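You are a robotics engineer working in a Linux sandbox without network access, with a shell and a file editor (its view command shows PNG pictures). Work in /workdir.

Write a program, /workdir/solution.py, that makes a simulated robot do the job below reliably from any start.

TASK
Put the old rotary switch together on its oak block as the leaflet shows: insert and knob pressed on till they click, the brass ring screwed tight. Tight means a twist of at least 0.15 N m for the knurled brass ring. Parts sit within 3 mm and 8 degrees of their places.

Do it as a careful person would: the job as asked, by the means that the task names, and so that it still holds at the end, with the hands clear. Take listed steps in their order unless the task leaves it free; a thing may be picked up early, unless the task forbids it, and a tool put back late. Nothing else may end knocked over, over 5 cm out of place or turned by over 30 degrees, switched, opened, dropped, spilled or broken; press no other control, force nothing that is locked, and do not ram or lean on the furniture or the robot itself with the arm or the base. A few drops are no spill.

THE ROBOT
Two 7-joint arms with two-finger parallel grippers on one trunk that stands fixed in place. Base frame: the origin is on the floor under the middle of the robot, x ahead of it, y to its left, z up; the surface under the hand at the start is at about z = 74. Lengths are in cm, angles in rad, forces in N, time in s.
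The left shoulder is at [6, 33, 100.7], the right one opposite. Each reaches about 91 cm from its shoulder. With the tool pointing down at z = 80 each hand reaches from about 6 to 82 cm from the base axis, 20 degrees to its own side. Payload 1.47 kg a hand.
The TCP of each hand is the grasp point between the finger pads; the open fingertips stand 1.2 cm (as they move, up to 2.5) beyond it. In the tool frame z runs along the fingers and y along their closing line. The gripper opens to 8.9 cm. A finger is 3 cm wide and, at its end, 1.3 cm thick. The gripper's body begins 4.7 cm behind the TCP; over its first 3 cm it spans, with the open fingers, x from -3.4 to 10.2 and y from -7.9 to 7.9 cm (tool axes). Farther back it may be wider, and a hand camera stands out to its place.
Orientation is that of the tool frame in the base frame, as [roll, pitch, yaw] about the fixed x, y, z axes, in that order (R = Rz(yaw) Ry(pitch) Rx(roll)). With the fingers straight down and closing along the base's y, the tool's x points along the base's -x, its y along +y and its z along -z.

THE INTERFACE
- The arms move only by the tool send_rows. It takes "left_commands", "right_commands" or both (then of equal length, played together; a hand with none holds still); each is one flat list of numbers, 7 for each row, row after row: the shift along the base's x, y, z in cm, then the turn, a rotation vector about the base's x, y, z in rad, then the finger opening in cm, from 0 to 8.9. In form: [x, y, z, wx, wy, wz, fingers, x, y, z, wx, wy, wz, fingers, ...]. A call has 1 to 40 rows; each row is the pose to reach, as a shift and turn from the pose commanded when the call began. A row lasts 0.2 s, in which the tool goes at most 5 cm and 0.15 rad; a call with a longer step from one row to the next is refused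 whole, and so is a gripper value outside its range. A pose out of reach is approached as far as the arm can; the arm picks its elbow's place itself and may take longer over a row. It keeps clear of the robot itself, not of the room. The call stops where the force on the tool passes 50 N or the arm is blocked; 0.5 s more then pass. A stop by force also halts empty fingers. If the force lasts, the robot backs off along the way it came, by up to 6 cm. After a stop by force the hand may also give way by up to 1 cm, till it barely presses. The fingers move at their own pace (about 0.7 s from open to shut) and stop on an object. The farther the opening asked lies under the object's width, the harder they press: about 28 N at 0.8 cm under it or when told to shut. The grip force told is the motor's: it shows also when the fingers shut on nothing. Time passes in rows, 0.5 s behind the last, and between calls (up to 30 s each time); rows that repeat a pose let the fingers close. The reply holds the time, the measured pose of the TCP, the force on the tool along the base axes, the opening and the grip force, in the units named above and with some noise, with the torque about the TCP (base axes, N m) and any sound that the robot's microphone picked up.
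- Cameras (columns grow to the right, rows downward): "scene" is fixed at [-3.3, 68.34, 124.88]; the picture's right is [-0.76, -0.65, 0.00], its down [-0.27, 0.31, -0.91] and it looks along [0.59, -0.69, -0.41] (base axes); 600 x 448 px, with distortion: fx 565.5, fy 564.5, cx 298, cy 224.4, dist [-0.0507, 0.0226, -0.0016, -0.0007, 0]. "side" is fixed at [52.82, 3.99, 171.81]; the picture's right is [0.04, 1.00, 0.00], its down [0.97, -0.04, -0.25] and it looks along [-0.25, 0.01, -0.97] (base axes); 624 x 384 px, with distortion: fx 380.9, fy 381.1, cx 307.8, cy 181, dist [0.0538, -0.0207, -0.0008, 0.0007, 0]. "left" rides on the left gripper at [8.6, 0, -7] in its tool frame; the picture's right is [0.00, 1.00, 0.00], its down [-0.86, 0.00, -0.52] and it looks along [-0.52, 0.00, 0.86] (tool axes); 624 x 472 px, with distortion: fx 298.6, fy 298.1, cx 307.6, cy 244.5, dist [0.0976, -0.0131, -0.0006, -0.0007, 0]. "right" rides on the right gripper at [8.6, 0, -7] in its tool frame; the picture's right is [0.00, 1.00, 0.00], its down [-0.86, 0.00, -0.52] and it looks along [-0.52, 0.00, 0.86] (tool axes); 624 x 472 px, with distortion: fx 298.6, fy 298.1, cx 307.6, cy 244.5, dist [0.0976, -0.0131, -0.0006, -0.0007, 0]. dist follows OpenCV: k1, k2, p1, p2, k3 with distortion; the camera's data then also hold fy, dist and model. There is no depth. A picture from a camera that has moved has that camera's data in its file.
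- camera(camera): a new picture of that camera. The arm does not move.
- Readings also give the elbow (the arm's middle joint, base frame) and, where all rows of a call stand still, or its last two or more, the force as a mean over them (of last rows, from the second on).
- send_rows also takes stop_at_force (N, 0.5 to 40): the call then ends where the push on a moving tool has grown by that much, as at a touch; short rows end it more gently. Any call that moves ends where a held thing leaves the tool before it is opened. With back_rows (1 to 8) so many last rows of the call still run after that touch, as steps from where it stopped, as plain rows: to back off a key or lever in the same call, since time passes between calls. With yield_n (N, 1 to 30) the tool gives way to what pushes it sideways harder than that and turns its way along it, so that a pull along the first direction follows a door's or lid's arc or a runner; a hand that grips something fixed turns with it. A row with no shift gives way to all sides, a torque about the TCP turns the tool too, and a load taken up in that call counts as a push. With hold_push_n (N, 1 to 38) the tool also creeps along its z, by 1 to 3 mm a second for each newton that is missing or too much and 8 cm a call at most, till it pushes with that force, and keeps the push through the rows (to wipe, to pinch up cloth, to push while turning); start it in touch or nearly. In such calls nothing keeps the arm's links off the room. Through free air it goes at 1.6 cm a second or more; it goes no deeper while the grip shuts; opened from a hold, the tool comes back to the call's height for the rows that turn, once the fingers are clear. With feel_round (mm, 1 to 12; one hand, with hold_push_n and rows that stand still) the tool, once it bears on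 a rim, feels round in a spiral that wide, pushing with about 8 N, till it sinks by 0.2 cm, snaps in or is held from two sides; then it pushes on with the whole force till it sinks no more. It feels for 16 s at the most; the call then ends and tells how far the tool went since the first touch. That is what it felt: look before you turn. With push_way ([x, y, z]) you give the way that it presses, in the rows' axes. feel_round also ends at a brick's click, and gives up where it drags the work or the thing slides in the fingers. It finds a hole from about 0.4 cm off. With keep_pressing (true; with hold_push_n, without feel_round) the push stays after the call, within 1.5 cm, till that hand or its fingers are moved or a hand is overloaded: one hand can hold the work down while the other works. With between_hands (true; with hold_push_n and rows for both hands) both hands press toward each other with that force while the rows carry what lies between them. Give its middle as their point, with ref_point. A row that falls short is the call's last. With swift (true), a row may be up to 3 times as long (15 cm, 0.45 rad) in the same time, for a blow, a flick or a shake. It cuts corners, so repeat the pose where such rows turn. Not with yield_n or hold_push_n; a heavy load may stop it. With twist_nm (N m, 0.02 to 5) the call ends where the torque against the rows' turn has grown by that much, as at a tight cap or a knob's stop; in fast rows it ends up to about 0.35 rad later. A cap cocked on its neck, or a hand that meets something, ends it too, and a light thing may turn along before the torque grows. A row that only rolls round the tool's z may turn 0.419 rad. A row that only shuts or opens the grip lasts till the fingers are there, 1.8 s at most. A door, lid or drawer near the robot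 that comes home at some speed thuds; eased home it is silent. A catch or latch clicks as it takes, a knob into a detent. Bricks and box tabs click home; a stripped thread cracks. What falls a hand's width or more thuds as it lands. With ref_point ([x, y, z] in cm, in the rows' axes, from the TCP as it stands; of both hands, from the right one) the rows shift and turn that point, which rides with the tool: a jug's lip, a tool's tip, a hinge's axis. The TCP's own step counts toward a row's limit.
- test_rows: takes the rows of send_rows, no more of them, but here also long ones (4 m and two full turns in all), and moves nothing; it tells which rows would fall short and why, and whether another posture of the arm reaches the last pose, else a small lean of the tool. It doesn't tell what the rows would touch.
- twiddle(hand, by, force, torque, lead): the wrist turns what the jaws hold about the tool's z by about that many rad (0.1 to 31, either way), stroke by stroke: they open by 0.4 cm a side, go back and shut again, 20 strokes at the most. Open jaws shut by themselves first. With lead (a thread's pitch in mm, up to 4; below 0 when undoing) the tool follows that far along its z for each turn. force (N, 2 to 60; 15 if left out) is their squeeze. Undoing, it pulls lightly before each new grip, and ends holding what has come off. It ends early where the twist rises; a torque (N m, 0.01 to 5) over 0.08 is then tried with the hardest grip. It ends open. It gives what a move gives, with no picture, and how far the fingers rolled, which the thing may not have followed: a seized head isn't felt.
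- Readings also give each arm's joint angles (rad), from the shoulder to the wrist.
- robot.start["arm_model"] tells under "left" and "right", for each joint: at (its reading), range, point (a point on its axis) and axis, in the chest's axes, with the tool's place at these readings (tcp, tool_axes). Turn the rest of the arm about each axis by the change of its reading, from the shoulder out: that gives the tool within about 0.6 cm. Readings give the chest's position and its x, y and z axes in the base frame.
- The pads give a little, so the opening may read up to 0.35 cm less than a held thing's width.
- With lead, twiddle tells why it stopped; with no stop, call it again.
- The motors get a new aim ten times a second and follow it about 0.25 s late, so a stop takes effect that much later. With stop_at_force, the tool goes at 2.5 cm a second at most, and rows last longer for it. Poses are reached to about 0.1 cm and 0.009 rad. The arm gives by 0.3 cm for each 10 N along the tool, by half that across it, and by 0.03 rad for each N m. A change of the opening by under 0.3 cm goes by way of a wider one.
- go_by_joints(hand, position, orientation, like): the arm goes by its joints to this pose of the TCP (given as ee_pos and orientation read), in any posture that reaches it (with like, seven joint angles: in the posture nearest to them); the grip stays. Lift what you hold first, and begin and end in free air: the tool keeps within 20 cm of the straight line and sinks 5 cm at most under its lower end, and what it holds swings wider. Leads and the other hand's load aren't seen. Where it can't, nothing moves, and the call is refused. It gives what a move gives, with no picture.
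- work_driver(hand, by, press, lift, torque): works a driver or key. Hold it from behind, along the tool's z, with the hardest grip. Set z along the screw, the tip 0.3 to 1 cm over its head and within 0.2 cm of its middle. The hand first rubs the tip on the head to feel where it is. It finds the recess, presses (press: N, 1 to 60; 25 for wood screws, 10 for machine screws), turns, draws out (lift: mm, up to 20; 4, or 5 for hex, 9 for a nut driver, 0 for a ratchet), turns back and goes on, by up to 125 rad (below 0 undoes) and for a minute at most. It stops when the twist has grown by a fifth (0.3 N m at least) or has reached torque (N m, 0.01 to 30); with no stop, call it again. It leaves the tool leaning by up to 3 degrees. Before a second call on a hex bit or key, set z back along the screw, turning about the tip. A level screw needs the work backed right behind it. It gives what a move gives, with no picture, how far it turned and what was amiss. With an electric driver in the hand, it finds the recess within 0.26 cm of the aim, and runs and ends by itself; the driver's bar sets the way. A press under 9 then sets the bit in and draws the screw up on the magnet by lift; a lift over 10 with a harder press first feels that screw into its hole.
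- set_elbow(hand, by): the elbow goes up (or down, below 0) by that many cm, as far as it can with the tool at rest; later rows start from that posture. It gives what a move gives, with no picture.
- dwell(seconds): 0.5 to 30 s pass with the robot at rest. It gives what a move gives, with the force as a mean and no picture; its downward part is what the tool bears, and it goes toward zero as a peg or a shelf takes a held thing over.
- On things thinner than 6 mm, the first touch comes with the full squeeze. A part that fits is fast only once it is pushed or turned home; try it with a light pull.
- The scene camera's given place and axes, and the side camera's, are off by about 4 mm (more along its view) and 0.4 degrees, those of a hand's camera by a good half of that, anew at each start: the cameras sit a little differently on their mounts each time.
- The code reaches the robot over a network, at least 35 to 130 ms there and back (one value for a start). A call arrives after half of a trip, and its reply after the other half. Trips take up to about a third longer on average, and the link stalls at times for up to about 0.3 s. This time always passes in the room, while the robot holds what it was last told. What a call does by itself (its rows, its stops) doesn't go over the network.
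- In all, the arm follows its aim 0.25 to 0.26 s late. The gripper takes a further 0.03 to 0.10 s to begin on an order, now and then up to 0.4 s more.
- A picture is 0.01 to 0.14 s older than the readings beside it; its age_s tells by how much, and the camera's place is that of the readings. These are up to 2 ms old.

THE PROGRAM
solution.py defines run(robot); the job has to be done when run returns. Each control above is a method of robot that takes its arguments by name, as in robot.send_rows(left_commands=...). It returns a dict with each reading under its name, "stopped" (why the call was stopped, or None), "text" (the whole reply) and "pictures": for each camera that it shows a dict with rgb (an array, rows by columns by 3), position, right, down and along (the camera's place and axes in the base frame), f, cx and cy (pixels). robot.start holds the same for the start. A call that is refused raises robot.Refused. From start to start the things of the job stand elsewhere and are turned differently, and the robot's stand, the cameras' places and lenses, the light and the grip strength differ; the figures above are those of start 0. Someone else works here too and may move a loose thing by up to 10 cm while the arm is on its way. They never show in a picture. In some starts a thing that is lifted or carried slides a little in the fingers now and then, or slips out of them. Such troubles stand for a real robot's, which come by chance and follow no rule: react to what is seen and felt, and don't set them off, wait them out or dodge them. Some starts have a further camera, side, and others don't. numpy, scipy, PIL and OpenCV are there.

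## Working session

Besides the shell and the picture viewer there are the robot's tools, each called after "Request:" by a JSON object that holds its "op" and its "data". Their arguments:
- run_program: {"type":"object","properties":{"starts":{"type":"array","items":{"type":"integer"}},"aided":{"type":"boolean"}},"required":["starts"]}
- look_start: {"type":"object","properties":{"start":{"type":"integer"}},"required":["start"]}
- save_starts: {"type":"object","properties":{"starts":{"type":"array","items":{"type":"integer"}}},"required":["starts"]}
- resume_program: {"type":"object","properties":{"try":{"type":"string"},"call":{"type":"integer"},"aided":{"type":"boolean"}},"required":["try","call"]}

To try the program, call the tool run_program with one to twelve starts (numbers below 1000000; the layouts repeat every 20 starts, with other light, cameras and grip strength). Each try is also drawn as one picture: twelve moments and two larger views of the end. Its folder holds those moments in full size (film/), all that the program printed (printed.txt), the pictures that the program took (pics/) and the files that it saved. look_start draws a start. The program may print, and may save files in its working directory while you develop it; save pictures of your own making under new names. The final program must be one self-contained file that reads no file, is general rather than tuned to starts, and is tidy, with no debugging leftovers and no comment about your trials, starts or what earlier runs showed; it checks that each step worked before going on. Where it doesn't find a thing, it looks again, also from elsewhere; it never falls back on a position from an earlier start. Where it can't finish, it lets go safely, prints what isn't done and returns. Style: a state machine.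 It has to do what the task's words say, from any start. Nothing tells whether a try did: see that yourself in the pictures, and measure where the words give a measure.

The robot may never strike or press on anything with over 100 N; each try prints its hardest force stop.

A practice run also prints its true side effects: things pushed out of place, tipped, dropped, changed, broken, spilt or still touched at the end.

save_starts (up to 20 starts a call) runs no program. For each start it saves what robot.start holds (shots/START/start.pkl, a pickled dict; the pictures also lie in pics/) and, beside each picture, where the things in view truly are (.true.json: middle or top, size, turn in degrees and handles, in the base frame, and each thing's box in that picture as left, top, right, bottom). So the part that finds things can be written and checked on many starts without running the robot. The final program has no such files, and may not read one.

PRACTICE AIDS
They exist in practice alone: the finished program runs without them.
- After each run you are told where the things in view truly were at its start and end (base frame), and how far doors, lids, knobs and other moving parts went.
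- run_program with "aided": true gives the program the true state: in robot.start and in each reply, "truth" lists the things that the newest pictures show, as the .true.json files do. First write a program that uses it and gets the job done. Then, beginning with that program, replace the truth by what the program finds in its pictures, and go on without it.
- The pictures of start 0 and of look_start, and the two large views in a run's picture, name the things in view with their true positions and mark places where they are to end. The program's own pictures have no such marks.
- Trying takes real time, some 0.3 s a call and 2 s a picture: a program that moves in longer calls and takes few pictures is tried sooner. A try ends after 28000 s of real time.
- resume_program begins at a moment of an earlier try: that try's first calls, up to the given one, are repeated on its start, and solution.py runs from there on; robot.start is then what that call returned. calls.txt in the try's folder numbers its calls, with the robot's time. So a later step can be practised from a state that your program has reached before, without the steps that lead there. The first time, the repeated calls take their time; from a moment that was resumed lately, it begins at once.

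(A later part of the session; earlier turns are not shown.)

```bash
cd /workdir && cat dev.py; ls runs/071_start405; cat runs/071_start405/printed.txt | tail -30; grep -n -v "LOOK" runs/071_start405/log.txt | tail -90 | cut -c1-260
```

```text
# ======== dev logging
import pickle,sys,builtins,time,traceback
_LOG=open('log.txt','w',buffering=1)
def log(*a):builtins.print(*a,file=_LOG)
def print(*a):builtins.print(*a);log('!!',*a)
NAMES={'oak switch block':'block','porcelain switch insert':'insert','round switch cover':'cover','knurled brass ring':'ring','cream wing knob':'knob'}
Pose.__repr__=lambda s:f"<{np.round(s.p,2).tolist()} {np.degrees(s.yaw):.1f}>"
def true_poses(r):
    o={}
    for t in r.get('truth') or []:
        if t['name'] in NAMES:
            n=NAMES[t['name']];a=np.radians(t['yaw']);c=np.array(t['centre'],float);c[2]=t['foot_top_z'][0]
            if n=='block': c[:2]-=4.3*np.array([np.cos(a),np.sin(a)])
            o[n]=upright(c,a);o[n].tl=t['tilt']
    return o
JOB=[None];NPIC=[0]
def who():
    f=sys._getframe(2);o=[]
    while f and len(o)<2:
        if f.f_code.co_name not in('send','note','_note','_look','look','run','_st','<listcomp>','<genexpr>','<lambda>'):o.append(f.f_code.co_name)
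        f=f.f_back
    return '<'.join(o)
def show(tag,H):
    r=H.reading;J=JOB[0]
    extra=[l.split(';')[0] for l in r['text'].split('\n') if not l.startswith(('left_','right_','chest','time','left joints','right joints'))]
    T=true_poses(r);tr=''
    st=J.steps[0] if J.steps else ''
    for n in ['block']+(['insert','ring'] if st=='screw' else [st]):
        if n in T:
            q=T[n];tr+=f" {n}={np.round(q.p,2).tolist()}/{np.degrees(q.yaw):.0f}/{q.tl}"
            if n==st and np.linalg.norm(q.p-H.pose.p)<7:tr+=f" inhand={np.round(H.pose.inverse()(q.p),2).tolist()}"
    p=H.pose
    log(f"  [{r['time']:.0f}] {H.name[0]} {tag} {np.round(p.p,2).tolist()} y{np.degrees(p.yaw):.0f} F{H.read('contact_force').tolist()} Tz{H.read('wrist_torque')[2]} o{H.opening} g{H.read('grip_force'):.0f} E{np.round(H.read('elbow')).astype(int).tolist()} j{H.read('joint angles')[6]:.1f}{tr}",'|' if extra else '',*extra)
_n0,_v0,_a0,_j0,_m0,_fit0=Hand.note,View.__init__,Scene.accept,Job.__init__,Job.measure_held,fit
def _note(H,reply):
    w=who()
    try:return _n0(H,reply)
    finally:show(w,H)
def _view(v,picture,H,tool,opening):
    _v0(v,picture,H,tool,opening);tag=f'v{NPIC[0]:03d}';NPIC[0]+=1;J=JOB[0]
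    pickle.dump(dict(jpg=cv2.imencode('.jpg',picture['rgb'],[1,96,cv2.IMWRITE_JPEG_SAMPLING_FACTOR,cv2.IMWRITE_JPEG_SAMPLING_FACTOR_444])[1],f=v.f[0],fy=v.f[1],cx=v.centre[0],cy=v.centre[1],dist=v.dist,tool=(tool.p,tool.R),mount=(H.mount.p,H.mount.R),opening=opening,hand=H.name,truth=H.reading.get('truth'),who=who(),
        bodies={k:(b.p,b.R) for k,b in J.scene.bodies.items()},stack=list(J.scene.stack),missing=set(J.scene.missing),held=J.held and (J.held.p,J.held.R),step=J.steps[0] if J.steps else None),open(tag+'.pkl','wb'))
    log('  LOOK',tag,who())
def _accept(S,name,results,least=0.55):
    ok=_a0(S,name,results,least);T=true_poses(JOB[0].hand.reading if JOB[0].hand else JOB[0].robot.start)
    e=f" err={np.round(S.bodies[name].p-T[name].p,2).tolist()}/{np.degrees(wrap(S.bodies[name].yaw-T[name].yaw,np.pi)):.0f}" if ok and name in T else ''
    log('  SEE',sys._getframe(1).f_code.co_name,name,ok,sorted((round(s,2) for s,_ in results),reverse=True)[:3],S.bodies[name] if ok else '',e);return ok
def _held(J,*a):
    _m0(J,*a);log('  HELD',J.held)
def fit(views,names,bodies,*a,**k):
    m=views[0].hand.mount if views else None
    b,q=_fit0(views,names,bodies,*a,**k);c=sys._getframe(1).f_code.co_name
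    if c!='judge':log('  FIT',c,names[0],round(q,2),b[names[0]],*([np.round((m.inverse()@views[0].hand.mount).p,2),len(views)] if k.get('calibrate') else []))
    return b,q
def _init(J,robot):_j0(J,robot);JOB[0]=J
Hand.note,View.__init__,Scene.accept,Job.__init__,Job.measure_held=_note,_view,_accept,_init,_held
def _wrapstate(n):
    f=getattr(Job,n)
    def _st(J):
        log('==',n.upper(),J.steps[0],f'clicks {J.clicks} turns {J.turns:.2f}');return f(J)
    setattr(Job,n,_st)
for _s in State:
    if hasattr(Job,_s.name.lower()):_wrapstate(_s.name.lower())
_run0=run
def run(robot):
    t=time.time()
    try:_run0(robot)
    except Exception:print(traceback.format_exc()[-1200:])
    J=JOB[0];print('sounds',dict(J.sounds),'real',round(time.time()-t),'sim',max(h.reading['time'] for h in J.hands),'pics',NPIC[0])
calls.txt
film
film.png
log.txt
pics
printed.txt
solution.py
v000.pkl
v001.pkl
v002.pkl
v003.pkl
v004.pkl
v005.pkl
v006.pkl
v007.pkl
v008.pkl
v009.pkl
v010.pkl
v011.pkl
v012.pkl
v013.pkl
v014.pkl
v015.pkl
v016.pkl
v017.pkl
v018.pkl
v019.pkl
v020.pkl
v021.pkl
v022.pkl
v023.pkl
v024.pkl
v025.pkl
v026.pkl
v027.pkl
v028.pkl
v029.pkl
v030.pkl
v031.pkl
v032.pkl
v033.pkl
v034.pkl
v035.pkl
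v036.pkl
v037.pkl
v038.pkl
v039.pkl
v040.pkl
v041.pkl
v042.pkl
v043.pkl
v044.pkl
v045.pkl
v046.pkl
v047.pkl
v048.pkl
v049.pkl
v050.pkl
v051.pkl
v052.pkl
v053.pkl
v054.pkl
v055.pkl
v056.pkl
v057.pkl
v058.pkl
v059.pkl
v060.pkl
v061.pkl
v062.pkl
v063.pkl
v064.pkl
v065.pkl
v066.pkl
v067.pkl
v068.pkl
v069.pkl
v070.pkl
v071.pkl
v072.pkl
v073.pkl
v074.pkl
v075.pkl
v076.pkl
v077.pkl
v078.pkl
v079.pkl
v080.pkl
v081.pkl
v082.pkl
v083.pkl
v084.pkl
v085.pkl
v086.pkl
v087.pkl
v088.pkl
v089.pkl
v090.pkl
v091.pkl
v092.pkl
v093.pkl
v094.pkl
v095.pkl
v096.pkl
v097.pkl
v098.pkl
v099.pkl
v100.pkl
v101.pkl
v102.pkl
v103.pkl
v104.pkl
v105.pkl
v106.pkl
v107.pkl
v108.pkl
v109.pkl
v110.pkl
v111.pkl
v112.pkl
v113.pkl
v114.pkl
v115.pkl
v116.pkl
v117.pkl
v118.pkl
v119.pkl
v120.pkl
v121.pkl
v122.pkl
v123.pkl
v124.pkl
v125.pkl
v126.pkl
v127.pkl
insert: stopped (right hand): the held thing left the tool; the commanded pose is now the measured one
cover: the fingers met something
cover: dropped on purpose
cover: dropped on purpose
ring: dropped on purpose
ring: the ring slides over its thread, so it is upside down
ring: stopped in row 5 (right hand): the held thing left the tool; the commanded pose is now the measured one
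ring: stopped in row 3 (right hand): the held thing left the tool; the commanded pose is now the measured one
ring: the block is not under the hand
ring: stopped in row 5 (right hand): the force on the tool passed its limit at 50 N (the readings are from after the stop); the commanded pose is now the measured one
ring: found no footing for the ring
ring: found no footing for the ring
ring: found no footing for the ring
ring: found no footing for the ring
ring: found no footing for the ring
ring: stopped in row 4 (right hand): the force on the tool passed its limit at 50 N (the readings are from after the stop); the commanded pose is now the measured one
ring: found no footing for the ring
ring: stopped in row 4 (right hand): the force on the tool passed its limit at 50 N (the readings are from after the stop); the commanded pose is now the measured one
letting go: found no footing for the ring
letting go: found no footing for the ring
letting go: found no footing for the ring
Not done: ring, screw, knob, check
sounds {'heard': 2, 'snap': 1, 'pop': 1} real 1434 sim 1076.3 pics 128
894:  [1008] r move<rise [30.78, -2.2, 87.04] y124 F[0.1, -0.1, -2.9] Tz-0.01 o2.58 g28 E[7, -31, 130] j1.9 block=[30.58, -1.83, 77.9]/-83/5 ring=[30.8, -2.2, 84.2]/-59/5 inhand=[0.02, -0.01, 2.84] 
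895:== LOCATE ring clicks 1 turns 0.00
896:== SET_DOWN ring clicks 1 turns 0.00
897:  [1011] r swing<travel [35.88, -0.14, 86.66] y-166 F[0.3, 0.7, -2.9] Tz0.04 o2.58 g28 E[11, -28, 130] j0.6 block=[35.51, -0.23, 77.5]/-13/5 ring=[35.9, -0.1, 83.8]/11/5 inhand=[0.03, -0.03, 2.86] 
898:  [1014] r swing<travel [40.93, 1.91, 86.29] y-94 F[-0.5, -0.4, -3.0] Tz-0.01 o2.58 g28 E[14, -25, 128] j-0.7 block=[40.86, 1.49, 77.1]/57/5 ring=[40.9, 1.9, 83.4]/82/5 inhand=[-0.01, -0.02, 2.89] 
899:  [1016] r swing<travel [46.01, 3.96, 86.0] y-23 F[1.0, -0.1, -1.6] Tz0.02 o2.58 g28 E[18, -23, 126] j-2.0 block=[46.35, 3.81, 76.8]/128/6 ring=[46.0, 4.0, 83.1]/154/5 inhand=[0.02, 0.02, 2.9] 
900:  [1017] r move<set_down [46.39, 4.24, 81.41] y-23 F[-0.4, -0.4, -1.3] Tz0.04 o2.56 g28 E[19, -22, 125] j-2.0 block=[46.35, 4.21, 74.0]/128/0 ring=[46.4, 4.3, 79.3]/149/0 inhand=[0.02, 0.04, 2.11] | heard: pop stops so far: 1, the hardest at 50 N stopped i
901:!! ring: stopped in row 5 (right hand): the force on the tool passed its limit at 50 N (the readings are from after the stop); the commanded pose is now the measured one
902:== RECOVER ring clicks 0 turns 0.00
903:  [1018] r move<rise [46.39, 4.16, 86.91] y-23 F[-0.2, -0.7, -0.6] Tz0.01 o2.56 g28 E[18, -23, 126] j-2.0 block=[46.35, 4.21, 74.0]/128/0 ring=[46.3, 4.2, 84.8]/149/0 inhand=[0.1, -0.02, 2.11] | stops so far: 1, the hardest at 50 N
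904:== LOCATE ring clicks 0 turns 0.00
905:== SET_DOWN ring clicks 0 turns 0.00
906:  [1020] r swing<travel [46.03, 4.04, 85.98] y-23 F[0.5, -0.6, -2.2] Tz0.03 o2.56 g28 E[18, -23, 126] j-2.0 block=[46.35, 4.21, 74.0]/128/0 ring=[46.0, 4.0, 83.9]/149/1 inhand=[0.02, -0.05, 2.08] | stops so far: 1, the hardest at 50 N
907:  [1022] r move<set_down [46.39, 4.44, 82.25] y-23 F[-10.0, -9.7, 42.9] Tz-0.02 o2.5 g28 E[19, -22, 125] j-2.0 block=[46.75, 4.71, 74.0]/128/0 ring=[46.3, 4.5, 80.3]/145/0 inhand=[0.12, -0.01, 1.95] | stops so far: 1, the hardest at 50 N
908:  [1022] r move<set_down [46.49, 4.51, 82.3] y-23 F[-0.7, -1.5, 1.8] Tz-0.02 o2.5 g28 E[19, -21, 125] j-2.0 block=[46.85, 4.71, 74.0]/128/0 ring=[46.4, 4.5, 80.4]/145/0 inhand=[0.1, -0.07, 1.9] | stops so far: 1, the hardest at 50 N stopped in row 2 (right
909:!! ring: found no footing for the ring
910:== RECOVER ring clicks 0 turns 0.00
911:  [1024] r move<rise [46.5, 4.48, 86.95] y-23 F[0.3, 0.0, -0.3] Tz0.0 o2.5 g28 E[18, -23, 126] j-2.0 block=[46.85, 4.71, 74.0]/128/0 ring=[46.4, 4.5, 85.0]/145/1 inhand=[0.12, -0.05, 1.95] | stops so far: 1, the hardest at 50 N
912:== LOCATE ring clicks 0 turns 0.00
913:== SET_DOWN ring clicks 0 turns 0.00
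914:  [1026] r swing<travel [46.03, 3.97, 86.02] y-23 F[0.6, -0.7, -1.3] Tz-0.02 o2.5 g28 E[18, -23, 126] j-2.0 block=[46.85, 4.71, 74.0]/128/0 ring=[45.9, 4.0, 84.1]/145/1 inhand=[0.13, -0.02, 1.92] | stops so far: 1, the hardest at 50 N
915:  [1027] r move<set_down [46.65, 4.55, 82.24] y-23 F[-10.0, -9.9, 44.7] Tz-0.02 o2.5 g28 E[19, -22, 125] j-2.0 block=[47.45, 5.21, 74.0]/128/0 ring=[46.6, 4.6, 80.3]/145/1 inhand=[0.09, -0.02, 1.94] | stops so far: 1, the hardest at 50 N
916:  [1028] r move<set_down [46.64, 4.47, 82.27] y-23 F[-0.3, -2.8, 3.0] Tz-0.01 o2.5 g28 E[19, -22, 125] j-2.0 block=[47.45, 5.31, 74.0]/128/0 ring=[46.6, 4.5, 80.4]/145/0 inhand=[0.06, -0.0, 1.87] | stops so far: 1, the hardest at 50 N stopped in row 1 (rig
917:!! ring: found no footing for the ring
918:== RECOVER ring clicks 0 turns 0.00
919:  [1029] r move<rise [46.5, 4.45, 87.09] y-23 F[0.3, 0.0, -0.8] Tz0.02 o2.5 g28 E[18, -23, 126] j-2.0 block=[47.45, 5.31, 74.0]/128/0 ring=[46.4, 4.5, 85.2]/145/0 inhand=[0.11, 0.0, 1.89] | stops so far: 1, the hardest at 50 N
920:== LOCATE ring clicks 0 turns 0.00
921:== SET_DOWN ring clicks 0 turns 0.00
922:  [1031] r swing<travel [45.99, 4.06, 86.08] y-23 F[-0.2, 0.1, -2.0] Tz0.02 o2.5 g28 E[18, -23, 126] j-2.0 block=[47.45, 5.31, 74.0]/128/0 ring=[45.9, 4.1, 84.2]/145/0 inhand=[0.09, -0.0, 1.88] | stops so far: 1, the hardest at 50 N
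923:  [1032] r move<set_down [46.51, 4.39, 82.08] y-23 F[-9.8, -8.7, 42.8] Tz0.06 o2.5 g28 E[19, -22, 125] j-2.0 block=[48.01, 5.76, 74.0]/129/0 ring=[46.5, 4.5, 80.1]/145/3 inhand=[0.09, 0.02, 1.98] | stops so far: 1, the hardest at 50 N
924:  [1034] r move<set_down [46.59, 4.4, 82.14] y-23 F[-2.4, -2.3, 3.9] Tz-0.06 o2.5 g28 E[19, -22, 125] j-2.0 block=[48.11, 5.76, 74.0]/129/0 ring=[46.6, 4.5, 80.2]/145/3 inhand=[0.07, 0.02, 1.94] | stops so far: 1, the hardest at 50 N stopped in row 3 (righ
925:!! ring: found no footing for the ring
926:== RECOVER ring clicks 0 turns 0.00
927:  [1035] r move<rise [46.59, 4.5, 86.94] y-23 F[0.5, 0.1, -0.8] Tz0.01 o2.5 g28 E[17, -23, 127] j-2.0 block=[48.11, 5.76, 74.0]/129/0 ring=[46.5, 4.6, 85.0]/145/3 inhand=[0.16, -0.02, 1.94] | stops so far: 1, the hardest at 50 N
928:== LOCATE ring clicks 0 turns 0.00
929:== SET_DOWN ring clicks 0 turns 0.00
930:  [1036] r swing<travel [46.0, 4.03, 85.96] y-23 F[0.1, -1.2, -0.9] Tz0.05 o2.5 g28 E[18, -23, 126] j-2.0 block=[48.11, 5.76, 74.0]/129/0 ring=[45.9, 4.1, 84.0]/145/0 inhand=[0.12, 0.03, 1.96] | stops so far: 1, the hardest at 50 N
931:  [1038] r move<set_down [46.46, 4.19, 81.17] y-23 F[-5.4, -6.0, 27.9] Tz0.02 o2.5 g28 E[19, -22, 125] j-2.0 block=[48.46, 6.11, 74.0]/130/0 ring=[46.4, 4.2, 79.3]/145/0 inhand=[0.06, -0.03, 1.87] | stops so far: 1, the hardest at 50 N
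932:  [1039] r move<set_down [46.39, 4.11, 81.2] y-23 F[-0.3, -0.3, 1.3] Tz0.02 o2.5 g28 E[19, -21, 125] j-2.0 block=[48.46, 6.21, 74.0]/130/0 ring=[46.3, 4.2, 79.3]/145/0 inhand=[0.12, 0.04, 1.9] | stops so far: 1, the hardest at 50 N stopped in row 3 (right 
933:!! ring: found no footing for the ring
934:== RECOVER ring clicks 0 turns 0.00
935:  [1040] r move<rise [46.14, 4.09, 86.99] y-23 F[-0.7, -0.2, -0.6] Tz-0.01 o2.5 g28 E[17, -23, 126] j-2.0 block=[48.46, 6.21, 74.0]/130/0 ring=[46.1, 4.1, 85.1]/144/0 inhand=[0.04, -0.01, 1.89] | stops so far: 1, the hardest at 50 N
936:== LOCATE ring clicks 0 turns 0.00
937:== SET_DOWN ring clicks 0 turns 0.00
938:  [1042] r swing<travel [46.0, 3.99, 86.05] y-23 F[-0.3, 0.7, -2.2] Tz0.02 o2.5 g28 E[18, -23, 126] j-2.0 block=[48.46, 6.21, 74.0]/130/0 ring=[45.9, 4.0, 84.1]/144/0 inhand=[0.1, -0.04, 1.95] | stops so far: 1, the hardest at 50 N
939:  [1044] r move<set_down [46.25, 4.31, 81.14] y-23 F[-5.8, -4.9, 28.5] Tz0.03 o2.5 g28 E[19, -22, 125] j-2.0 block=[48.76, 6.51, 74.0]/130/0 ring=[46.2, 4.4, 79.2]/144/1 inhand=[0.09, 0.03, 1.94] | stops so far: 1, the hardest at 50 N
940:  [1045] r move<set_down [46.27, 4.29, 81.18] y-23 F[-0.6, -0.9, 2.1] Tz0.04 o2.5 g28 E[19, -22, 125] j-2.0 block=[48.86, 6.51, 74.0]/130/0 ring=[46.2, 4.3, 79.3]/144/1 inhand=[0.08, -0.05, 1.88] | stops so far: 1, the hardest at 50 N stopped in row 2 (rig
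941:!! ring: found no footing for the ring
942:== RECOVER ring clicks 0 turns 0.00
943:  [1046] r move<rise [46.33, 4.36, 87.22] y-23 F[-0.3, 0.0, -0.8] Tz0.02 o2.5 g28 E[18, -24, 127] j-2.0 block=[48.86, 6.51, 74.0]/130/0 ring=[46.3, 4.4, 85.3]/145/1 inhand=[0.06, -0.01, 1.92] | stops so far: 1, the hardest at 50 N
944:== LOCATE ring clicks 0 turns 0.00
945:== SET_DOWN ring clicks 0 turns 0.00
946:  [1048] r swing<travel [46.08, 4.05, 86.07] y-23 F[0.8, 0.1, -0.8] Tz0.0 o2.5 g28 E[18, -23, 126] j-2.0 block=[48.86, 6.51, 74.0]/130/0 ring=[46.0, 4.1, 84.2]/144/0 inhand=[0.09, 0.02, 1.87] | stops so far: 1, the hardest at 50 N
947:  [1049] r move<set_down [45.94, 4.04, 81.2] y-23 F[-0.5, -0.8, 1.0] Tz0.03 o2.5 g28 E[19, -21, 125] j-2.0 block=[48.86, 6.51, 74.0]/130/0 ring=[45.8, 4.1, 79.3]/144/0 inhand=[0.14, 0.0, 1.9] | stops so far: 2, the hardest at 50 N stopped in row 4 (right h
948:!! ring: stopped in row 4 (right hand): the force on the tool passed its limit at 50 N (the readings are from after the stop); the commanded pose is now the measured one
949:== RECOVER ring clicks 0 turns 0.00
950:  [1050] r move<rise [45.95, 3.96, 86.94] y-23 F[-1.3, 0.4, -1.3] Tz0.01 o2.5 g28 E[17, -23, 126] j-2.0 block=[48.86, 6.51, 74.0]/130/0 ring=[45.9, 4.0, 85.0]/144/0 inhand=[0.05, 0.02, 1.94] | stops so far: 2, the hardest at 50 N
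951:== LOCATE ring clicks 0 turns 0.00
952:== SET_DOWN ring clicks 0 turns 0.00
953:  [1052] r swing<travel [46.02, 3.99, 86.06] y-23 F[0.4, -0.6, -1.8] Tz0.03 o2.5 g28 E[18, -23, 126] j-2.0 block=[48.86, 6.51, 74.0]/130/0 ring=[45.9, 4.0, 84.2]/144/0 inhand=[0.11, -0.03, 1.86] | stops so far: 2, the hardest at 50 N
954:  [1053] r move<set_down [46.37, 4.31, 81.14] y-23 F[-7.2, -6.2, 28.3] Tz0.03 o2.5 g27 E[19, -22, 125] j-2.0 block=[49.16, 6.91, 74.0]/130/0 ring=[46.3, 4.3, 79.2]/145/1 inhand=[0.07, -0.07, 1.94] | stops so far: 2, the hardest at 50 N
955:  [1054] r move<set_down [46.38, 4.29, 81.19] y-23 F[-0.8, -0.2, 1.5] Tz-0.05 o2.5 g28 E[19, -22, 125] j-2.0 block=[49.26, 6.91, 74.0]/130/0 ring=[46.3, 4.3, 79.2]/145/1 inhand=[0.09, -0.05, 1.99] | stops so far: 2, the hardest at 50 N stopped in row 1 (ri
956:!! ring: found no footing for the ring
957:== RECOVER ring clicks 0 turns 0.00
958:  [1056] r move<rise [46.48, 4.34, 86.95] y-23 F[-0.3, -0.4, -1.1] Tz-0.02 o2.5 g28 E[18, -23, 126] j-2.0 block=[49.26, 6.91, 74.0]/130/0 ring=[46.4, 4.4, 85.0]/145/1 inhand=[0.11, -0.01, 1.95] | stops so far: 2, the hardest at 50 N
959:== LOCATE ring clicks 0 turns 0.00
960:== SET_DOWN ring clicks 0 turns 0.00
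961:  [1058] r swing<travel [46.02, 4.02, 86.01] y-23 F[-0.6, -0.3, -1.9] Tz-0.03 o2.5 g28 E[17, -23, 126] j-2.0 block=[49.26, 6.91, 74.0]/130/0 ring=[45.9, 4.1, 84.1]/145/1 inhand=[0.15, 0.02, 1.91] | stops so far: 2, the hardest at 50 N
962:  [1059] r move<set_down [46.04, 3.84, 81.2] y-23 F[-0.3, 0.0, -0.2] Tz0.04 o2.5 g28 E[19, -22, 125] j-2.0 block=[49.26, 6.91, 74.0]/130/0 ring=[46.0, 3.9, 79.3]/145/0 inhand=[0.06, 0.04, 1.9] | stops so far: 3, the hardest at 50 N stopped in row 4 (right 
963:!! ring: stopped in row 4 (right hand): the force on the tool passed its limit at 50 N (the readings are from after the stop); the commanded pose is now the measured one
964:  [1060] r move<rise [46.06, 3.95, 87.06] y-23 F[-0.3, -0.3, -0.7] Tz0.0 o2.5 g28 E[17, -23, 126] j-2.0 block=[49.26, 6.91, 74.0]/130/0 ring=[46.0, 4.0, 85.1]/145/0 inhand=[0.07, 0.03, 1.96] | stops so far: 3, the hardest at 50 N
965:== SET_DOWN ring clicks 0 turns 0.00
966:  [1062] r swing<travel [45.98, 3.98, 86.03] y-23 F[-0.6, -0.4, -0.8] Tz0.01 o2.5 g28 E[18, -23, 126] j-2.0 block=[49.26, 6.91, 74.0]/130/0 ring=[45.9, 4.0, 84.1]/145/0 inhand=[0.08, -0.01, 1.93] | stops so far: 3, the hardest at 50 N
967:  [1064] r move<set_down [46.31, 4.4, 81.12] y-23 F[-5.8, -6.5, 28.2] Tz-0.02 o2.5 g28 E[19, -21, 125] j-2.0 block=[49.56, 7.21, 74.0]/130/0 ring=[46.3, 4.5, 79.2]/144/1 inhand=[0.07, 0.05, 1.92] | stops so far: 3, the hardest at 50 N
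968:  [1065] r move<set_down [46.29, 4.38, 81.17] y-23 F[1.0, 0.0, 1.2] Tz0.01 o2.5 g28 E[19, -21, 125] j-2.0 block=[49.62, 7.25, 74.0]/131/0 ring=[46.2, 4.4, 79.2]/144/1 inhand=[0.11, -0.04, 1.97] | stops so far: 3, the hardest at 50 N stopped in row 2 (right
969:!! letting go: found no footing for the ring
970:  [1066] r move<rise [46.22, 4.35, 87.02] y-23 F[0.2, -0.7, 0.0] Tz-0.02 o2.5 g28 E[18, -23, 126] j-2.0 block=[49.62, 7.25, 74.0]/131/0 ring=[46.1, 4.4, 85.1]/145/0 inhand=[0.13, -0.0, 1.92] | stops so far: 3, the hardest at 50 N
971:== SET_DOWN ring clicks 0 turns 0.00
972:  [1068] r swing<travel [46.05, 3.97, 85.98] y-23 F[0.0, -0.6, -1.4] Tz-0.02 o2.5 g28 E[18, -23, 126] j-2.0 block=[49.62, 7.25, 74.0]/131/0 ring=[46.0, 4.0, 84.1]/145/0 inhand=[0.06, 0.01, 1.88] | stops so far: 3, the hardest at 50 N
973:  [1069] r move<set_down [46.29, 4.28, 81.08] y-23 F[-5.5, -5.1, 28.5] Tz-0.01 o2.5 g28 E[19, -22, 125] j-2.0 block=[50.02, 7.65, 74.0]/131/0 ring=[46.2, 4.3, 79.1]/145/2 inhand=[0.11, -0.07, 1.98] | stops so far: 3, the hardest at 50 N
974:  [1070] r move<set_down [46.32, 4.25, 81.12] y-23 F[0.1, -1.1, 1.7] Tz-0.03 o2.5 g28 E[19, -22, 125] j-2.0 block=[50.02, 7.65, 74.0]/131/0 ring=[46.3, 4.3, 79.2]/145/2 inhand=[0.06, -0.01, 1.92] | stops so far: 3, the hardest at 50 N stopped in row 2 (rig
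975:!! letting go: found no footing for the ring
976:  [1072] r move<rise [46.3, 4.32, 86.84] y-23 F[0.0, 0.5, -0.9] Tz0.05 o2.5 g28 E[17, -23, 127] j-2.0 block=[50.02, 7.65, 74.0]/131/0 ring=[46.2, 4.4, 84.9]/145/2 inhand=[0.15, -0.02, 1.94] | stops so far: 3, the hardest at 50 N
977:== SET_DOWN ring clicks 0 turns 0.00
978:  [1074] r swing<travel [45.98, 4.08, 86.03] y-23 F[-0.4, -0.4, -0.5] Tz0.0 o2.5 g28 E[17, -23, 126] j-2.0 block=[50.02, 7.65, 74.0]/131/0 ring=[45.9, 4.1, 84.1]/145/0 inhand=[0.08, -0.01, 1.93] | stops so far: 3, the hardest at 50 N
979:  [1075] r move<set_down [46.38, 4.35, 81.07] y-23 F[-6.0, -5.2, 26.9] Tz0.09 o2.5 g28 E[19, -22, 125] j-2.0 block=[50.28, 8.0, 74.0]/132/0 ring=[46.3, 4.4, 79.1]/145/2 inhand=[0.11, -0.05, 1.97] | stops so far: 3, the hardest at 50 N
980:  [1076] r move<set_down [46.42, 4.33, 81.09] y-23 F[-0.9, -1.1, 2.0] Tz-0.03 o2.5 g28 E[19, -22, 125] j-2.0 block=[50.28, 8.0, 74.0]/132/0 ring=[46.4, 4.4, 79.1]/145/2 inhand=[0.07, -0.01, 1.99] | stops so far: 3, the hardest at 50 N stopped in row 3 (rig
981:!! letting go: found no footing for the ring
982:!! Not done: ring, screw, knob, check
983:!! sounds {'heard': 2, 'snap': 1, 'pop': 1} real 1434 sim 1076.3 pics 128
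```

```bash
cd /workdir && sed -n 835,894p runs/071_start405/log.txt | cut -c1-250
```

```text
  [953] r swing<travel [38.01, -14.14, 104.6] y81 F[0.5, 0.0, 0.4] Tz-0.03 o2.49 g0 E[-2, -31, 129] j2.1 block=[30.88, -2.23, 74.0]/-83/0 ring=[30.9, -2.2, 79.3]/-59/0 
  LOOK v117 find<locate
  [956] r swing<travel [34.39, -16.5, 104.52] y165 F[0.3, 0.1, -0.2] Tz0.02 o2.49 g0 E[-6, -31, 128] j0.6 block=[30.88, -2.23, 74.0]/-83/0 ring=[30.9, -2.2, 79.3]/-59/0 
  [958] r swing<travel [30.87, -18.97, 104.56] y-112 F[0.5, 0.0, 0.4] Tz0.02 o2.49 g0 E[-10, -31, 126] j-1.0 block=[30.88, -2.23, 74.0]/-83/0 ring=[30.9, -2.2, 79.3]/-59/0 
  [961] r swing<travel [27.3, -21.34, 104.56] y-29 F[-0.1, -0.1, 0.0] Tz0.01 o2.49 g0 E[-14, -30, 123] j-2.5 block=[30.88, -2.23, 74.0]/-83/0 ring=[30.9, -2.2, 79.3]/-59/0 
  LOOK v118 find<locate
  [962] r grip<look_round [27.3, -21.33, 104.56] y-29 F[0.2, 0.5, 1.5] Tz-0.05 o8.86 g0 E[-14, -30, 123] j-2.5 block=[30.88, -2.23, 74.0]/-83/0 ring=[30.9, -2.2, 79.3]/-59/0 
  [965] r swing<travel [29.17, -14.81, 98.48] y-107 F[0.4, 0.2, 0.0] Tz0.0 o8.86 g0 E[-10, -30, 125] j-1.0 block=[30.88, -2.23, 74.0]/-83/0 ring=[30.9, -2.2, 79.3]/-59/0 
  [968] r swing<travel [31.01, -8.25, 92.51] y171 F[0.1, -0.5, 0.0] Tz0.02 o8.86 g0 E[-3, -31, 129] j0.7 block=[30.88, -2.23, 74.0]/-83/0 ring=[30.9, -2.2, 79.3]/-59/0 
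  [970] r swing<travel [32.93, -1.74, 86.44] y88 F[0.6, 0.0, -0.4] Tz-0.01 o8.86 g0 E[8, -30, 130] j2.5 block=[30.88, -2.23, 74.0]/-83/0 ring=[30.9, -2.2, 79.3]/-59/0 
  LOOK v119 look_round<find
  [972] r swing<travel [31.66, 1.5, 86.53] y145 F[0.0, -0.4, -0.2] Tz-0.03 o8.86 g0 E[9, -27, 130] j2.0 block=[30.88, -2.23, 74.0]/-83/0 ring=[30.9, -2.2, 79.3]/-59/0 
  LOOK v120 look_round<find
  [974] r swing<travel [34.66, 0.41, 86.28] y154 F[0.7, -0.4, -0.5] Tz0.03 o8.86 g0 E[10, -28, 130] j1.4 block=[30.88, -2.23, 74.0]/-83/0 ring=[30.9, -2.2, 79.3]/-59/0 
  [976] r swing<travel [37.65, -0.78, 85.96] y163 F[0.4, -0.8, -0.4] Tz-0.01 o8.86 g0 E[14, -26, 129] j0.8 block=[30.88, -2.23, 74.0]/-83/0 ring=[30.9, -2.2, 79.3]/-59/0 
  [977] r move<travel [37.67, -0.8, 85.59] y163 F[-0.4, 0.3, 0.8] Tz-0.03 o8.86 g0 E[14, -26, 129] j0.8 block=[30.88, -2.23, 74.0]/-83/0 ring=[30.9, -2.2, 79.3]/-59/0 
  LOOK v121 look_round<find
  [978] r move<rise [37.65, -0.8, 86.04] y163 F[-0.2, 0.2, 0.9] Tz-0.02 o8.86 g0 E[14, -26, 128] j0.8 block=[30.88, -2.23, 74.0]/-83/0 ring=[30.9, -2.2, 79.3]/-59/0 
  [979] r swing<travel [34.95, 1.54, 86.42] y-157 F[-0.1, -0.2, 0.9] Tz0.01 o8.86 g0 E[11, -27, 129] j0.5 block=[30.88, -2.23, 74.0]/-83/0 ring=[30.9, -2.2, 79.3]/-59/0 
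  LOOK v122 look_round<find
  [982] r swing<travel [32.24, 2.8, 86.43] y-77 F[-0.3, -0.4, 0.1] Tz0.0 o8.86 g0 E[10, -28, 130] j-0.8 block=[30.88, -2.23, 74.0]/-83/0 ring=[30.9, -2.2, 79.3]/-59/0 
  LOOK v123 look_round<find
  FIT search_anyhow ring 0.94 <[30.91, -2.2, 79.37] -14.3>
  FIT search_anyhow ring 0.94 <[30.91, -2.2, 79.37] -14.3>
  FIT search_anyhow ring 0.94 <[30.91, -2.2, 79.37] -112.4>
  FIT search_anyhow ring 0.94 <[30.91, -2.2, 79.37] -2.5>
  FIT search_anyhow ring 0.62 <[31.12, -2.07, 79.52] -126.0>
  FIT search_anyhow ring 0.62 <[31.12, -2.07, 79.52] -154.5>
  FIT search_anyhow ring 0.63 <[30.81, -2.01, 79.5] 168.4>
  FIT search_anyhow ring 0.63 <[30.84, -2.0, 79.53] -23.0>
  SEE search_anyhow ring True [0.94, 0.94, 0.94] <[30.91, -2.2, 79.37] -2.5>  err=[0.01, 0.0, 0.07]/56
== GRASP ring clicks 1 turns 0.00
  [986] r grip<grasp [32.24, 2.8, 86.42] y-77 F[0.6, -0.1, -0.3] Tz-0.01 o4.58 g0 E[10, -28, 130] j-0.8 block=[30.88, -2.23, 74.0]/-83/0 ring=[30.9, -2.2, 79.3]/-59/0 
  [988] r swing<travel [31.63, 0.28, 87.25] y-157 F[-0.1, -0.2, -0.2] Tz-0.02 o4.58 g0 E[8, -29, 130] j0.5 block=[30.88, -2.23, 74.0]/-83/0 ring=[30.9, -2.2, 79.3]/-59/0 
  [990] r swing<travel [30.94, -2.29, 88.07] y124 F[-0.6, -0.5, 0.1] Tz-0.01 o4.58 g0 E[7, -31, 130] j1.9 block=[30.88, -2.23, 74.0]/-83/0 ring=[30.9, -2.2, 79.3]/-59/0 
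  LOOK v124 sight<grasp
  SEE search ring True [0.93] <[30.91, -2.22, 79.37] -33.7>  err=[0.01, -0.02, 0.07]/25
  [992] r move<grasp [30.88, -2.27, 85.05] y124 F[1.4, -0.2, -0.1] Tz-0.03 o4.58 g0 E[8, -30, 130] j1.9 block=[30.88, -2.23, 74.0]/-83/0 ring=[30.9, -2.2, 79.3]/-59/0 inhand=[-0.05, -0.05, 5.75] 
  LOOK v125 sight<grasp
  SEE search ring True [0.96] <[30.92, -2.21, 79.37] -60.9>  err=[0.02, -0.01, 0.07]/-2
  [994] r move<grasp [30.88, -2.21, 82.07] y124 F[-1.0, 0.2, 0.1] Tz-0.01 o4.58 g0 E[10, -29, 130] j1.9 block=[30.88, -2.23, 74.0]/-83/0 ring=[30.9, -2.2, 79.3]/-59/0 inhand=[0.0, -0.02, 2.77] 
  LOOK v126 grasp<<module>
  SEE follow ring True [0.92] <[30.91, -2.18, 79.37] -53.8>  err=[0.01, 0.02, 0.07]/5
  [996] r grip<grasp [30.89, -2.2, 82.09] y124 F[0.0, -0.3, 0.9] Tz-0.03 o2.58 g28 E[10, -29, 130] j1.9 block=[30.88, -2.23, 74.0]/-83/0 ring=[30.9, -2.2, 79.3]/-59/0 inhand=[0.01, -0.0, 2.79] 
  [997] r move<rise [31.0, -2.2, 83.56] y124 F[-0.3, -0.2, -2.9] Tz0.02 o2.58 g28 E[9, -29, 130] j1.9 block=[30.98, -2.03, 75.0]/-83/2 ring=[31.0, -2.2, 80.7]/-59/2 inhand=[0.01, 0.0, 2.86] 
  [999] r move<rise [30.88, -2.32, 85.98] y124 F[0.2, 0.3, -2.7] Tz0.04 o2.58 g29 E[7, -30, 131] j1.9 block=[30.68, -2.03, 77.0]/-83/4 ring=[30.9, -2.3, 83.1]/-59/4 inhand=[0.0, -0.02, 2.88] 
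== LOCATE ring clicks 1 turns 0.00
== ALIGN ring clicks 1 turns 0.00
  [1000] r swing<travel [30.88, -2.18, 86.02] y124 F[-0.5, -0.2, -2.7] Tz0.03 o2.58 g27 E[7, -31, 130] j1.9 block=[30.68, -1.93, 77.0]/-83/4 ring=[30.9, -2.2, 83.1]/-59/4 inhand=[0.03, -0.0, 2.92] 
  [1001] r move<align [30.86, -2.21, 85.89] y124 F[0.2, -0.2, -3.2] Tz0.0 o2.58 g28 E[7, -30, 130] j1.9 block=[30.68, -1.93, 76.9]/-83/5 ring=[30.9, -2.2, 83.0]/-59/4 inhand=[0.02, -0.03, 2.89] 
  LOOK v127 align<_align
  FIT measure_held ring 0.99 <[30.88, -2.19, 83.21] -54.3>
  FIT measure_held ring 0.66 <[30.87, -2.19, 82.89] -56.3>
  FIT measure_held ring 0.41 <[30.81, -2.23, 82.55] -55.4>
  FIT measure_held ring 0.32 <[30.84, -2.21, 82.05] -53.7>
  HELD <[-0.0, -0.02, 2.68] 178.0>
  SEE search block False [0.3, 0.22, 0.19]  
!! ring: the block is not under the hand
== RECOVER ring clicks 1 turns 0.00
  [1008] r move<rise [30.78, -2.2, 87.04] y124 F[0.1, -0.1, -2.9] Tz-0.01 o2.58 g28 E[7, -31, 130] j1.9 block=[30.58, -1.83, 77.9]/-83/5 ring=[30.8, -2.2, 84.2]/-59/5 inhand=[0.02, -0.01, 2.84] 
```

```bash
cd /workdir && cat runs/071_start408/printed.txt; grep -n -E "^==|^!!|SEE|DROP|FIT" runs/071_start408/log.txt | head -150 | cut -c1-200
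```

```text
insert: dropped on purpose
insert: the fingers met something
insert: the fingers met something
insert: the fingers met something
insert: the fingers met something
insert: the fingers met something
insert: the fingers met something
insert: the fingers met something
insert: the fingers met something
insert: the fingers met something
insert: the fingers met something
insert: the fingers met something
insert: the fingers met something
insert: the fingers met something
Not done: insert, cover, ring, screw, knob, check
sounds {} real 830 sim 711.9 pics 90
1:== SURVEY insert clicks 0 turns 0.00
3:  SEE search block False []  
4:  SEE search cover False []  
5:  SEE search insert True [0.94] <[38.55, 13.83, 74.0] 18.9>  err=[0.25, 0.03, -0.0]/-0
6:  SEE search knob True [0.98, 0.98] <[38.99, 0.43, 74.0] 67.6>  err=[0.29, 0.23, -0.0]/2
7:  SEE search ring True [0.73] <[57.47, 21.61, 74.0] -10.5>  err=[0.07, 0.01, 0.0]/21
9:  SEE search block True [0.97] <[36.41, -23.2, 74.0] 51.6>  err=[0.16, -0.21, 0.0]/-0
10:  SEE search cover True [0.9] <[46.71, 0.73, 74.0] 11.5>  err=[0.11, -0.47, -0.0]/56
21:== LOCATE insert clicks 0 turns 0.00
22:== CALIBRATE insert clicks 0 turns 0.00
37:  SEE search block True [0.98] <[36.44, -22.98, 74.0] 51.6>  err=[0.19, 0.01, 0.0]/-0
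38:  SEE search block True [0.99] <[36.36, -22.95, 74.0] 51.6>  err=[0.1, 0.04, 0.0]/-0
39:  SEE search block True [0.92] <[36.17, -22.67, 74.0] 51.8>  err=[-0.09, 0.32, 0.0]/-0
40:  SEE search block True [0.94] <[36.05, -22.79, 74.0] 51.6>  err=[-0.2, 0.19, 0.0]/-0
41:  SEE search block True [0.96] <[36.0, -23.09, 74.0] 51.7>  err=[-0.25, -0.1, 0.0]/-0
42:  FIT calibrate block 1.0 <[36.21, -23.0, 74.0] 51.5> [ 0.16  0.13 -0.49] 5
43:== LOCATE insert clicks 0 turns 0.00
44:== GRASP insert clicks 0 turns 0.00
50:  SEE search insert True [0.97] <[38.21, 13.72, 74.0] 18.6>  err=[-0.09, -0.08, -0.0]/-0
53:  SEE search insert True [0.98] <[38.24, 13.8, 74.0] 18.7>  err=[-0.06, -0.0, -0.0]/-0
56:  SEE follow insert True [0.91] <[38.24, 13.79, 74.0] 18.7>  err=[-0.06, -0.01, 0.0]/-0
60:== LOCATE insert clicks 0 turns 0.00
61:DROP insert free 1.0
69:!! insert: dropped on purpose
70:== RECOVER insert clicks 0 turns 0.00
73:== LOCATE insert clicks 0 turns 0.00
96:  FIT search_anyhow insert 0.39 <[39.52, -1.41, 74.04] 1.7>
97:  FIT search_anyhow insert 0.24 <[39.89, -1.59, 78.82] -0.7>
98:  FIT search_anyhow insert 0.98 <[39.12, -2.82, 76.78] 8.8>
99:  FIT search_anyhow insert 0.41 <[41.48, -1.91, 76.42] -13.4>
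100:  FIT search_anyhow insert 0.4 <[40.05, -0.03, 76.73] 13.9>
101:  FIT search_anyhow insert 0.41 <[39.36, 0.27, 76.21] -38.7>
102:  FIT search_anyhow insert 0.48 <[39.47, -3.05, 76.62] 48.5>
103:  FIT search_anyhow insert 0.44 <[38.23, -1.82, 76.71] 160.9>
104:  SEE search_anyhow insert True [0.98, 0.48, 0.44] <[39.12, -2.82, 76.78] 8.8>  err=[-1.28, -1.62, 5.18]/32
105:== GRASP insert clicks 0 turns 0.00
106:== REGRIP insert clicks 0 turns 0.00
112:!! insert: the fingers met something
113:== RECOVER insert clicks 0 turns 0.00
116:== LOCATE insert clicks 0 turns 0.00
138:  FIT search_anyhow insert 0.37 <[39.64, -1.66, 74.28] -7.6>
139:  FIT search_anyhow insert 0.23 <[39.89, -1.48, 78.85] -4.2>
140:  FIT search_anyhow insert 0.96 <[39.11, -2.82, 76.78] 90.1>
141:  FIT search_anyhow insert 0.38 <[41.35, -2.13, 76.38] -15.7>
142:  FIT search_anyhow insert 0.36 <[39.15, -3.23, 76.51] 66.0>
143:  FIT search_anyhow insert 0.38 <[39.89, -2.1, 74.66] 156.8>
144:  FIT search_anyhow insert 0.48 <[39.56, -2.79, 76.65] 28.2>
145:  FIT search_anyhow insert 0.31 <[39.45, -2.73, 75.9] 100.2>
146:  SEE search_anyhow insert True [0.96, 0.48, 0.38] <[39.11, -2.82, 76.78] 90.1>  err=[-1.29, -1.62, 5.18]/-67
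147:== GRASP insert clicks 0 turns 0.00
148:== REGRIP insert clicks 0 turns 0.00
154:!! insert: the fingers met something
155:== RECOVER insert clicks 0 turns 0.00
158:== LOCATE insert clicks 0 turns 0.00
180:  FIT search_anyhow insert 0.36 <[39.62, -1.71, 74.49] -2.4>
181:  FIT search_anyhow insert 0.21 <[39.79, -1.67, 78.7] -14.7>
182:  FIT search_anyhow insert 0.96 <[39.12, -2.82, 76.77] 97.2>
183:  FIT search_anyhow insert 0.36 <[40.18, -2.33, 75.01] -4.6>
184:  FIT search_anyhow insert 0.39 <[41.11, -2.45, 76.43] 159.9>
185:  FIT search_anyhow insert 0.41 <[39.39, -3.14, 76.67] -90.5>
186:  FIT search_anyhow insert 0.35 <[40.1, -3.27, 76.2] -59.6>
187:  FIT search_anyhow insert 0.35 <[39.67, -2.82, 75.65] 124.0>
188:  SEE search_anyhow insert True [0.96, 0.41, 0.39] <[39.12, -2.82, 76.77] 97.2>  err=[-1.28, -1.62, 5.17]/-60
189:== GRASP insert clicks 0 turns 0.00
190:== REGRIP insert clicks 0 turns 0.00
196:!! insert: the fingers met something
197:== RECOVER insert clicks 0 turns 0.00
200:== LOCATE insert clicks 0 turns 0.00
222:  FIT search_anyhow insert 0.39 <[39.64, -1.82, 74.51] 4.0>
223:  FIT search_anyhow insert 0.24 <[39.89, -1.43, 78.87] -5.6>
224:  FIT search_anyhow insert 0.97 <[39.14, -2.83, 76.78] -145.5>
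225:  FIT search_anyhow insert 0.39 <[40.07, -2.25, 74.96] -160.7>
226:  FIT search_anyhow insert 0.38 <[39.75, -2.87, 76.46] -80.5>
227:  FIT search_anyhow insert 0.38 <[39.16, -3.08, 76.35] 62.9>
228:  FIT search_anyhow insert 0.38 <[41.08, -2.49, 76.42] -26.1>
229:  FIT search_anyhow insert 0.35 <[39.34, 0.22, 76.46] -132.5>
230:  SEE search_anyhow insert True [0.97, 0.39, 0.39] <[39.14, -2.83, 76.78] -145.5>  err=[-1.26, -1.63, 5.18]/57
231:== GRASP insert clicks 0 turns 0.00
232:== REGRIP insert clicks 0 turns 0.00
238:!! insert: the fingers met something
239:== RECOVER insert clicks 0 turns 0.00
242:== LOCATE insert clicks 0 turns 0.00
264:  FIT search_anyhow insert 0.4 <[39.55, -1.62, 74.21] -8.8>
265:  FIT search_anyhow insert 0.23 <[39.93, -1.39, 78.88] -0.6>
266:  FIT search_anyhow insert 0.97 <[39.12, -2.8, 76.78] 9.6>
267:  FIT search_anyhow insert 0.35 <[39.69, 0.35, 76.44] 86.3>
268:  FIT search_anyhow insert 0.4 <[39.8, -2.04, 74.61] -24.8>
269:  FIT search_anyhow insert 0.4 <[39.09, -3.12, 76.36] 61.0>
270:  FIT search_anyhow insert 0.37 <[41.43, -2.03, 76.42] -13.5>
271:  FIT search_anyhow insert 0.42 <[40.68, -2.21, 76.83] -99.4>
272:  SEE search_anyhow insert True [0.97, 0.42, 0.4] <[39.12, -2.8, 76.78] 9.6>  err=[-1.28, -1.6, 5.18]/33
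273:== GRASP insert clicks 0 turns 0.00
274:== REGRIP insert clicks 0 turns 0.00
280:!! insert: the fingers met something
281:== RECOVER insert clicks 0 turns 0.00
284:== LOCATE insert clicks 0 turns 0.00
306:  FIT search_anyhow insert 0.4 <[39.73, -1.55, 74.15] -3.5>
307:  FIT search_anyhow insert 0.24 <[39.89, -1.42, 78.85] -2.8>
308:  FIT search_anyhow insert 0.98 <[39.12, -2.84, 76.75] 9.2>
309:  FIT search_anyhow insert 0.38 <[39.67, 0.27, 76.41] 87.8>
310:  FIT search_anyhow insert 0.42 <[39.11, -3.12, 76.29] -117.3>
311:  FIT search_anyhow insert 0.38 <[41.54, -1.72, 76.51] 169.6>
312:  FIT search_anyhow insert 0.38 <[40.94, -0.79, 76.87] -139.8>
313:  FIT search_anyhow insert 0.37 <[39.8, -2.08, 74.6] -23.1>
314:  SEE search_anyhow insert True [0.98, 0.42, 0.4] <[39.12, -2.84, 76.75] 9.2>  err=[-1.28, -1.64, 5.15]/32
315:== GRASP insert clicks 0 turns 0.00
316:== REGRIP insert clicks 0 turns 0.00
322:!! insert: the fingers met something
323:== RECOVER insert clicks 0 turns 0.00
326:== LOCATE insert clicks 0 turns 0.00
348:  FIT search_anyhow insert 0.38 <[39.62, -1.82, 74.56] -1.9>
349:  FIT search_anyhow insert 0.27 <[39.91, -1.4, 78.92] 4.5>
350:  FIT search_anyhow insert 0.96 <[39.11, -2.82, 76.77] -144.2>
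351:  FIT search_anyhow insert 0.39 <[39.04, -3.17, 76.39] 59.8>
352:  FIT search_anyhow insert 0.36 <[39.62, 0.29, 76.37] 85.7>
353:  FIT search_anyhow insert 0.38 <[39.95, -2.23, 74.98] -150.6>
354:  FIT search_anyhow insert 0.38 <[39.35, -2.16, 75.18] -108.9>
355:  FIT search_anyhow insert 0.38 <[41.28, -2.2, 76.34] -16.6>
356:  SEE search_anyhow insert True [0.96, 0.39, 0.38] <[39.11, -2.82, 76.77] -144.2>  err=[-1.29, -1.62, 5.17]/59
357:== GRASP insert clicks 0 turns 0.00
358:== REGRIP insert clicks 0 turns 0.00
364:!! insert: the fingers met something
365:== RECOVER insert clicks 0 turns 0.00
368:== LOCATE insert clicks 0 turns 0.00
390:  FIT search_anyhow insert 0.37 <[39.66, -1.87, 74.69] 2.9>
391:  FIT search_anyhow insert 0.24 <[39.91, -1.43, 78.92] 3.1>
392:  FIT search_anyhow insert 0.96 <[39.12, -2.83, 76.78] -145.4>
393:  FIT search_anyhow insert 0.42 <[39.11, -3.1, 76.29] 121.9>
394:  FIT search_anyhow insert 0.39 <[39.79, -2.06, 74.63] 122.8>
395:  FIT search_anyhow insert 0.35 <[39.4, 0.22, 76.23] -80.0>
396:  FIT search_anyhow insert 0.37 <[39.39, -2.21, 75.33] 169.8>
397:  FIT search_anyhow insert 0.36 <[41.29, -2.17, 76.37] -16.2>
398:  SEE search_anyhow insert True [0.96, 0.42, 0.39] <[39.12, -2.83, 76.78] -145.4>  err=[-1.28, -1.63, 5.18]/58
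399:== GRASP insert clicks 0 turns 0.00
400:== REGRIP insert clicks 0 turns 0.00
406:!! insert: the fingers met something
407:== RECOVER insert clicks 0 turns 0.00
410:== LOCATE insert clicks 0 turns 0.00
432:  FIT search_anyhow insert 0.4 <[39.86, -1.49, 74.42] 5.6>
433:  FIT search_anyhow insert 0.25 <[39.95, -1.33, 78.91] 2.2>
434:  FIT search_anyhow insert 0.97 <[39.12, -2.82, 76.77] -145.6>
435:  FIT search_anyhow insert 0.4 <[39.64, 0.32, 76.36] -72.9>
436:  FIT search_anyhow insert 0.4 <[39.08, -3.12, 76.34] 60.3>
437:  FIT search_anyhow insert 0.37 <[40.87, -0.77, 76.94] -125.5>
438:  FIT search_anyhow insert 0.35 <[41.5, -1.77, 76.34] 170.8>
439:  FIT search_anyhow insert 0.37 <[39.72, -2.01, 74.84] -176.5>
440:  SEE search_anyhow insert True [0.97, 0.4, 0.4] <[39.12, -2.82, 76.77] -145.6>  err=[-1.28, -1.62, 5.17]/57
441:== GRASP insert clicks 0 turns 0.00
442:== REGRIP insert clicks 0 turns 0.00
448:!! insert: the fingers met something
```

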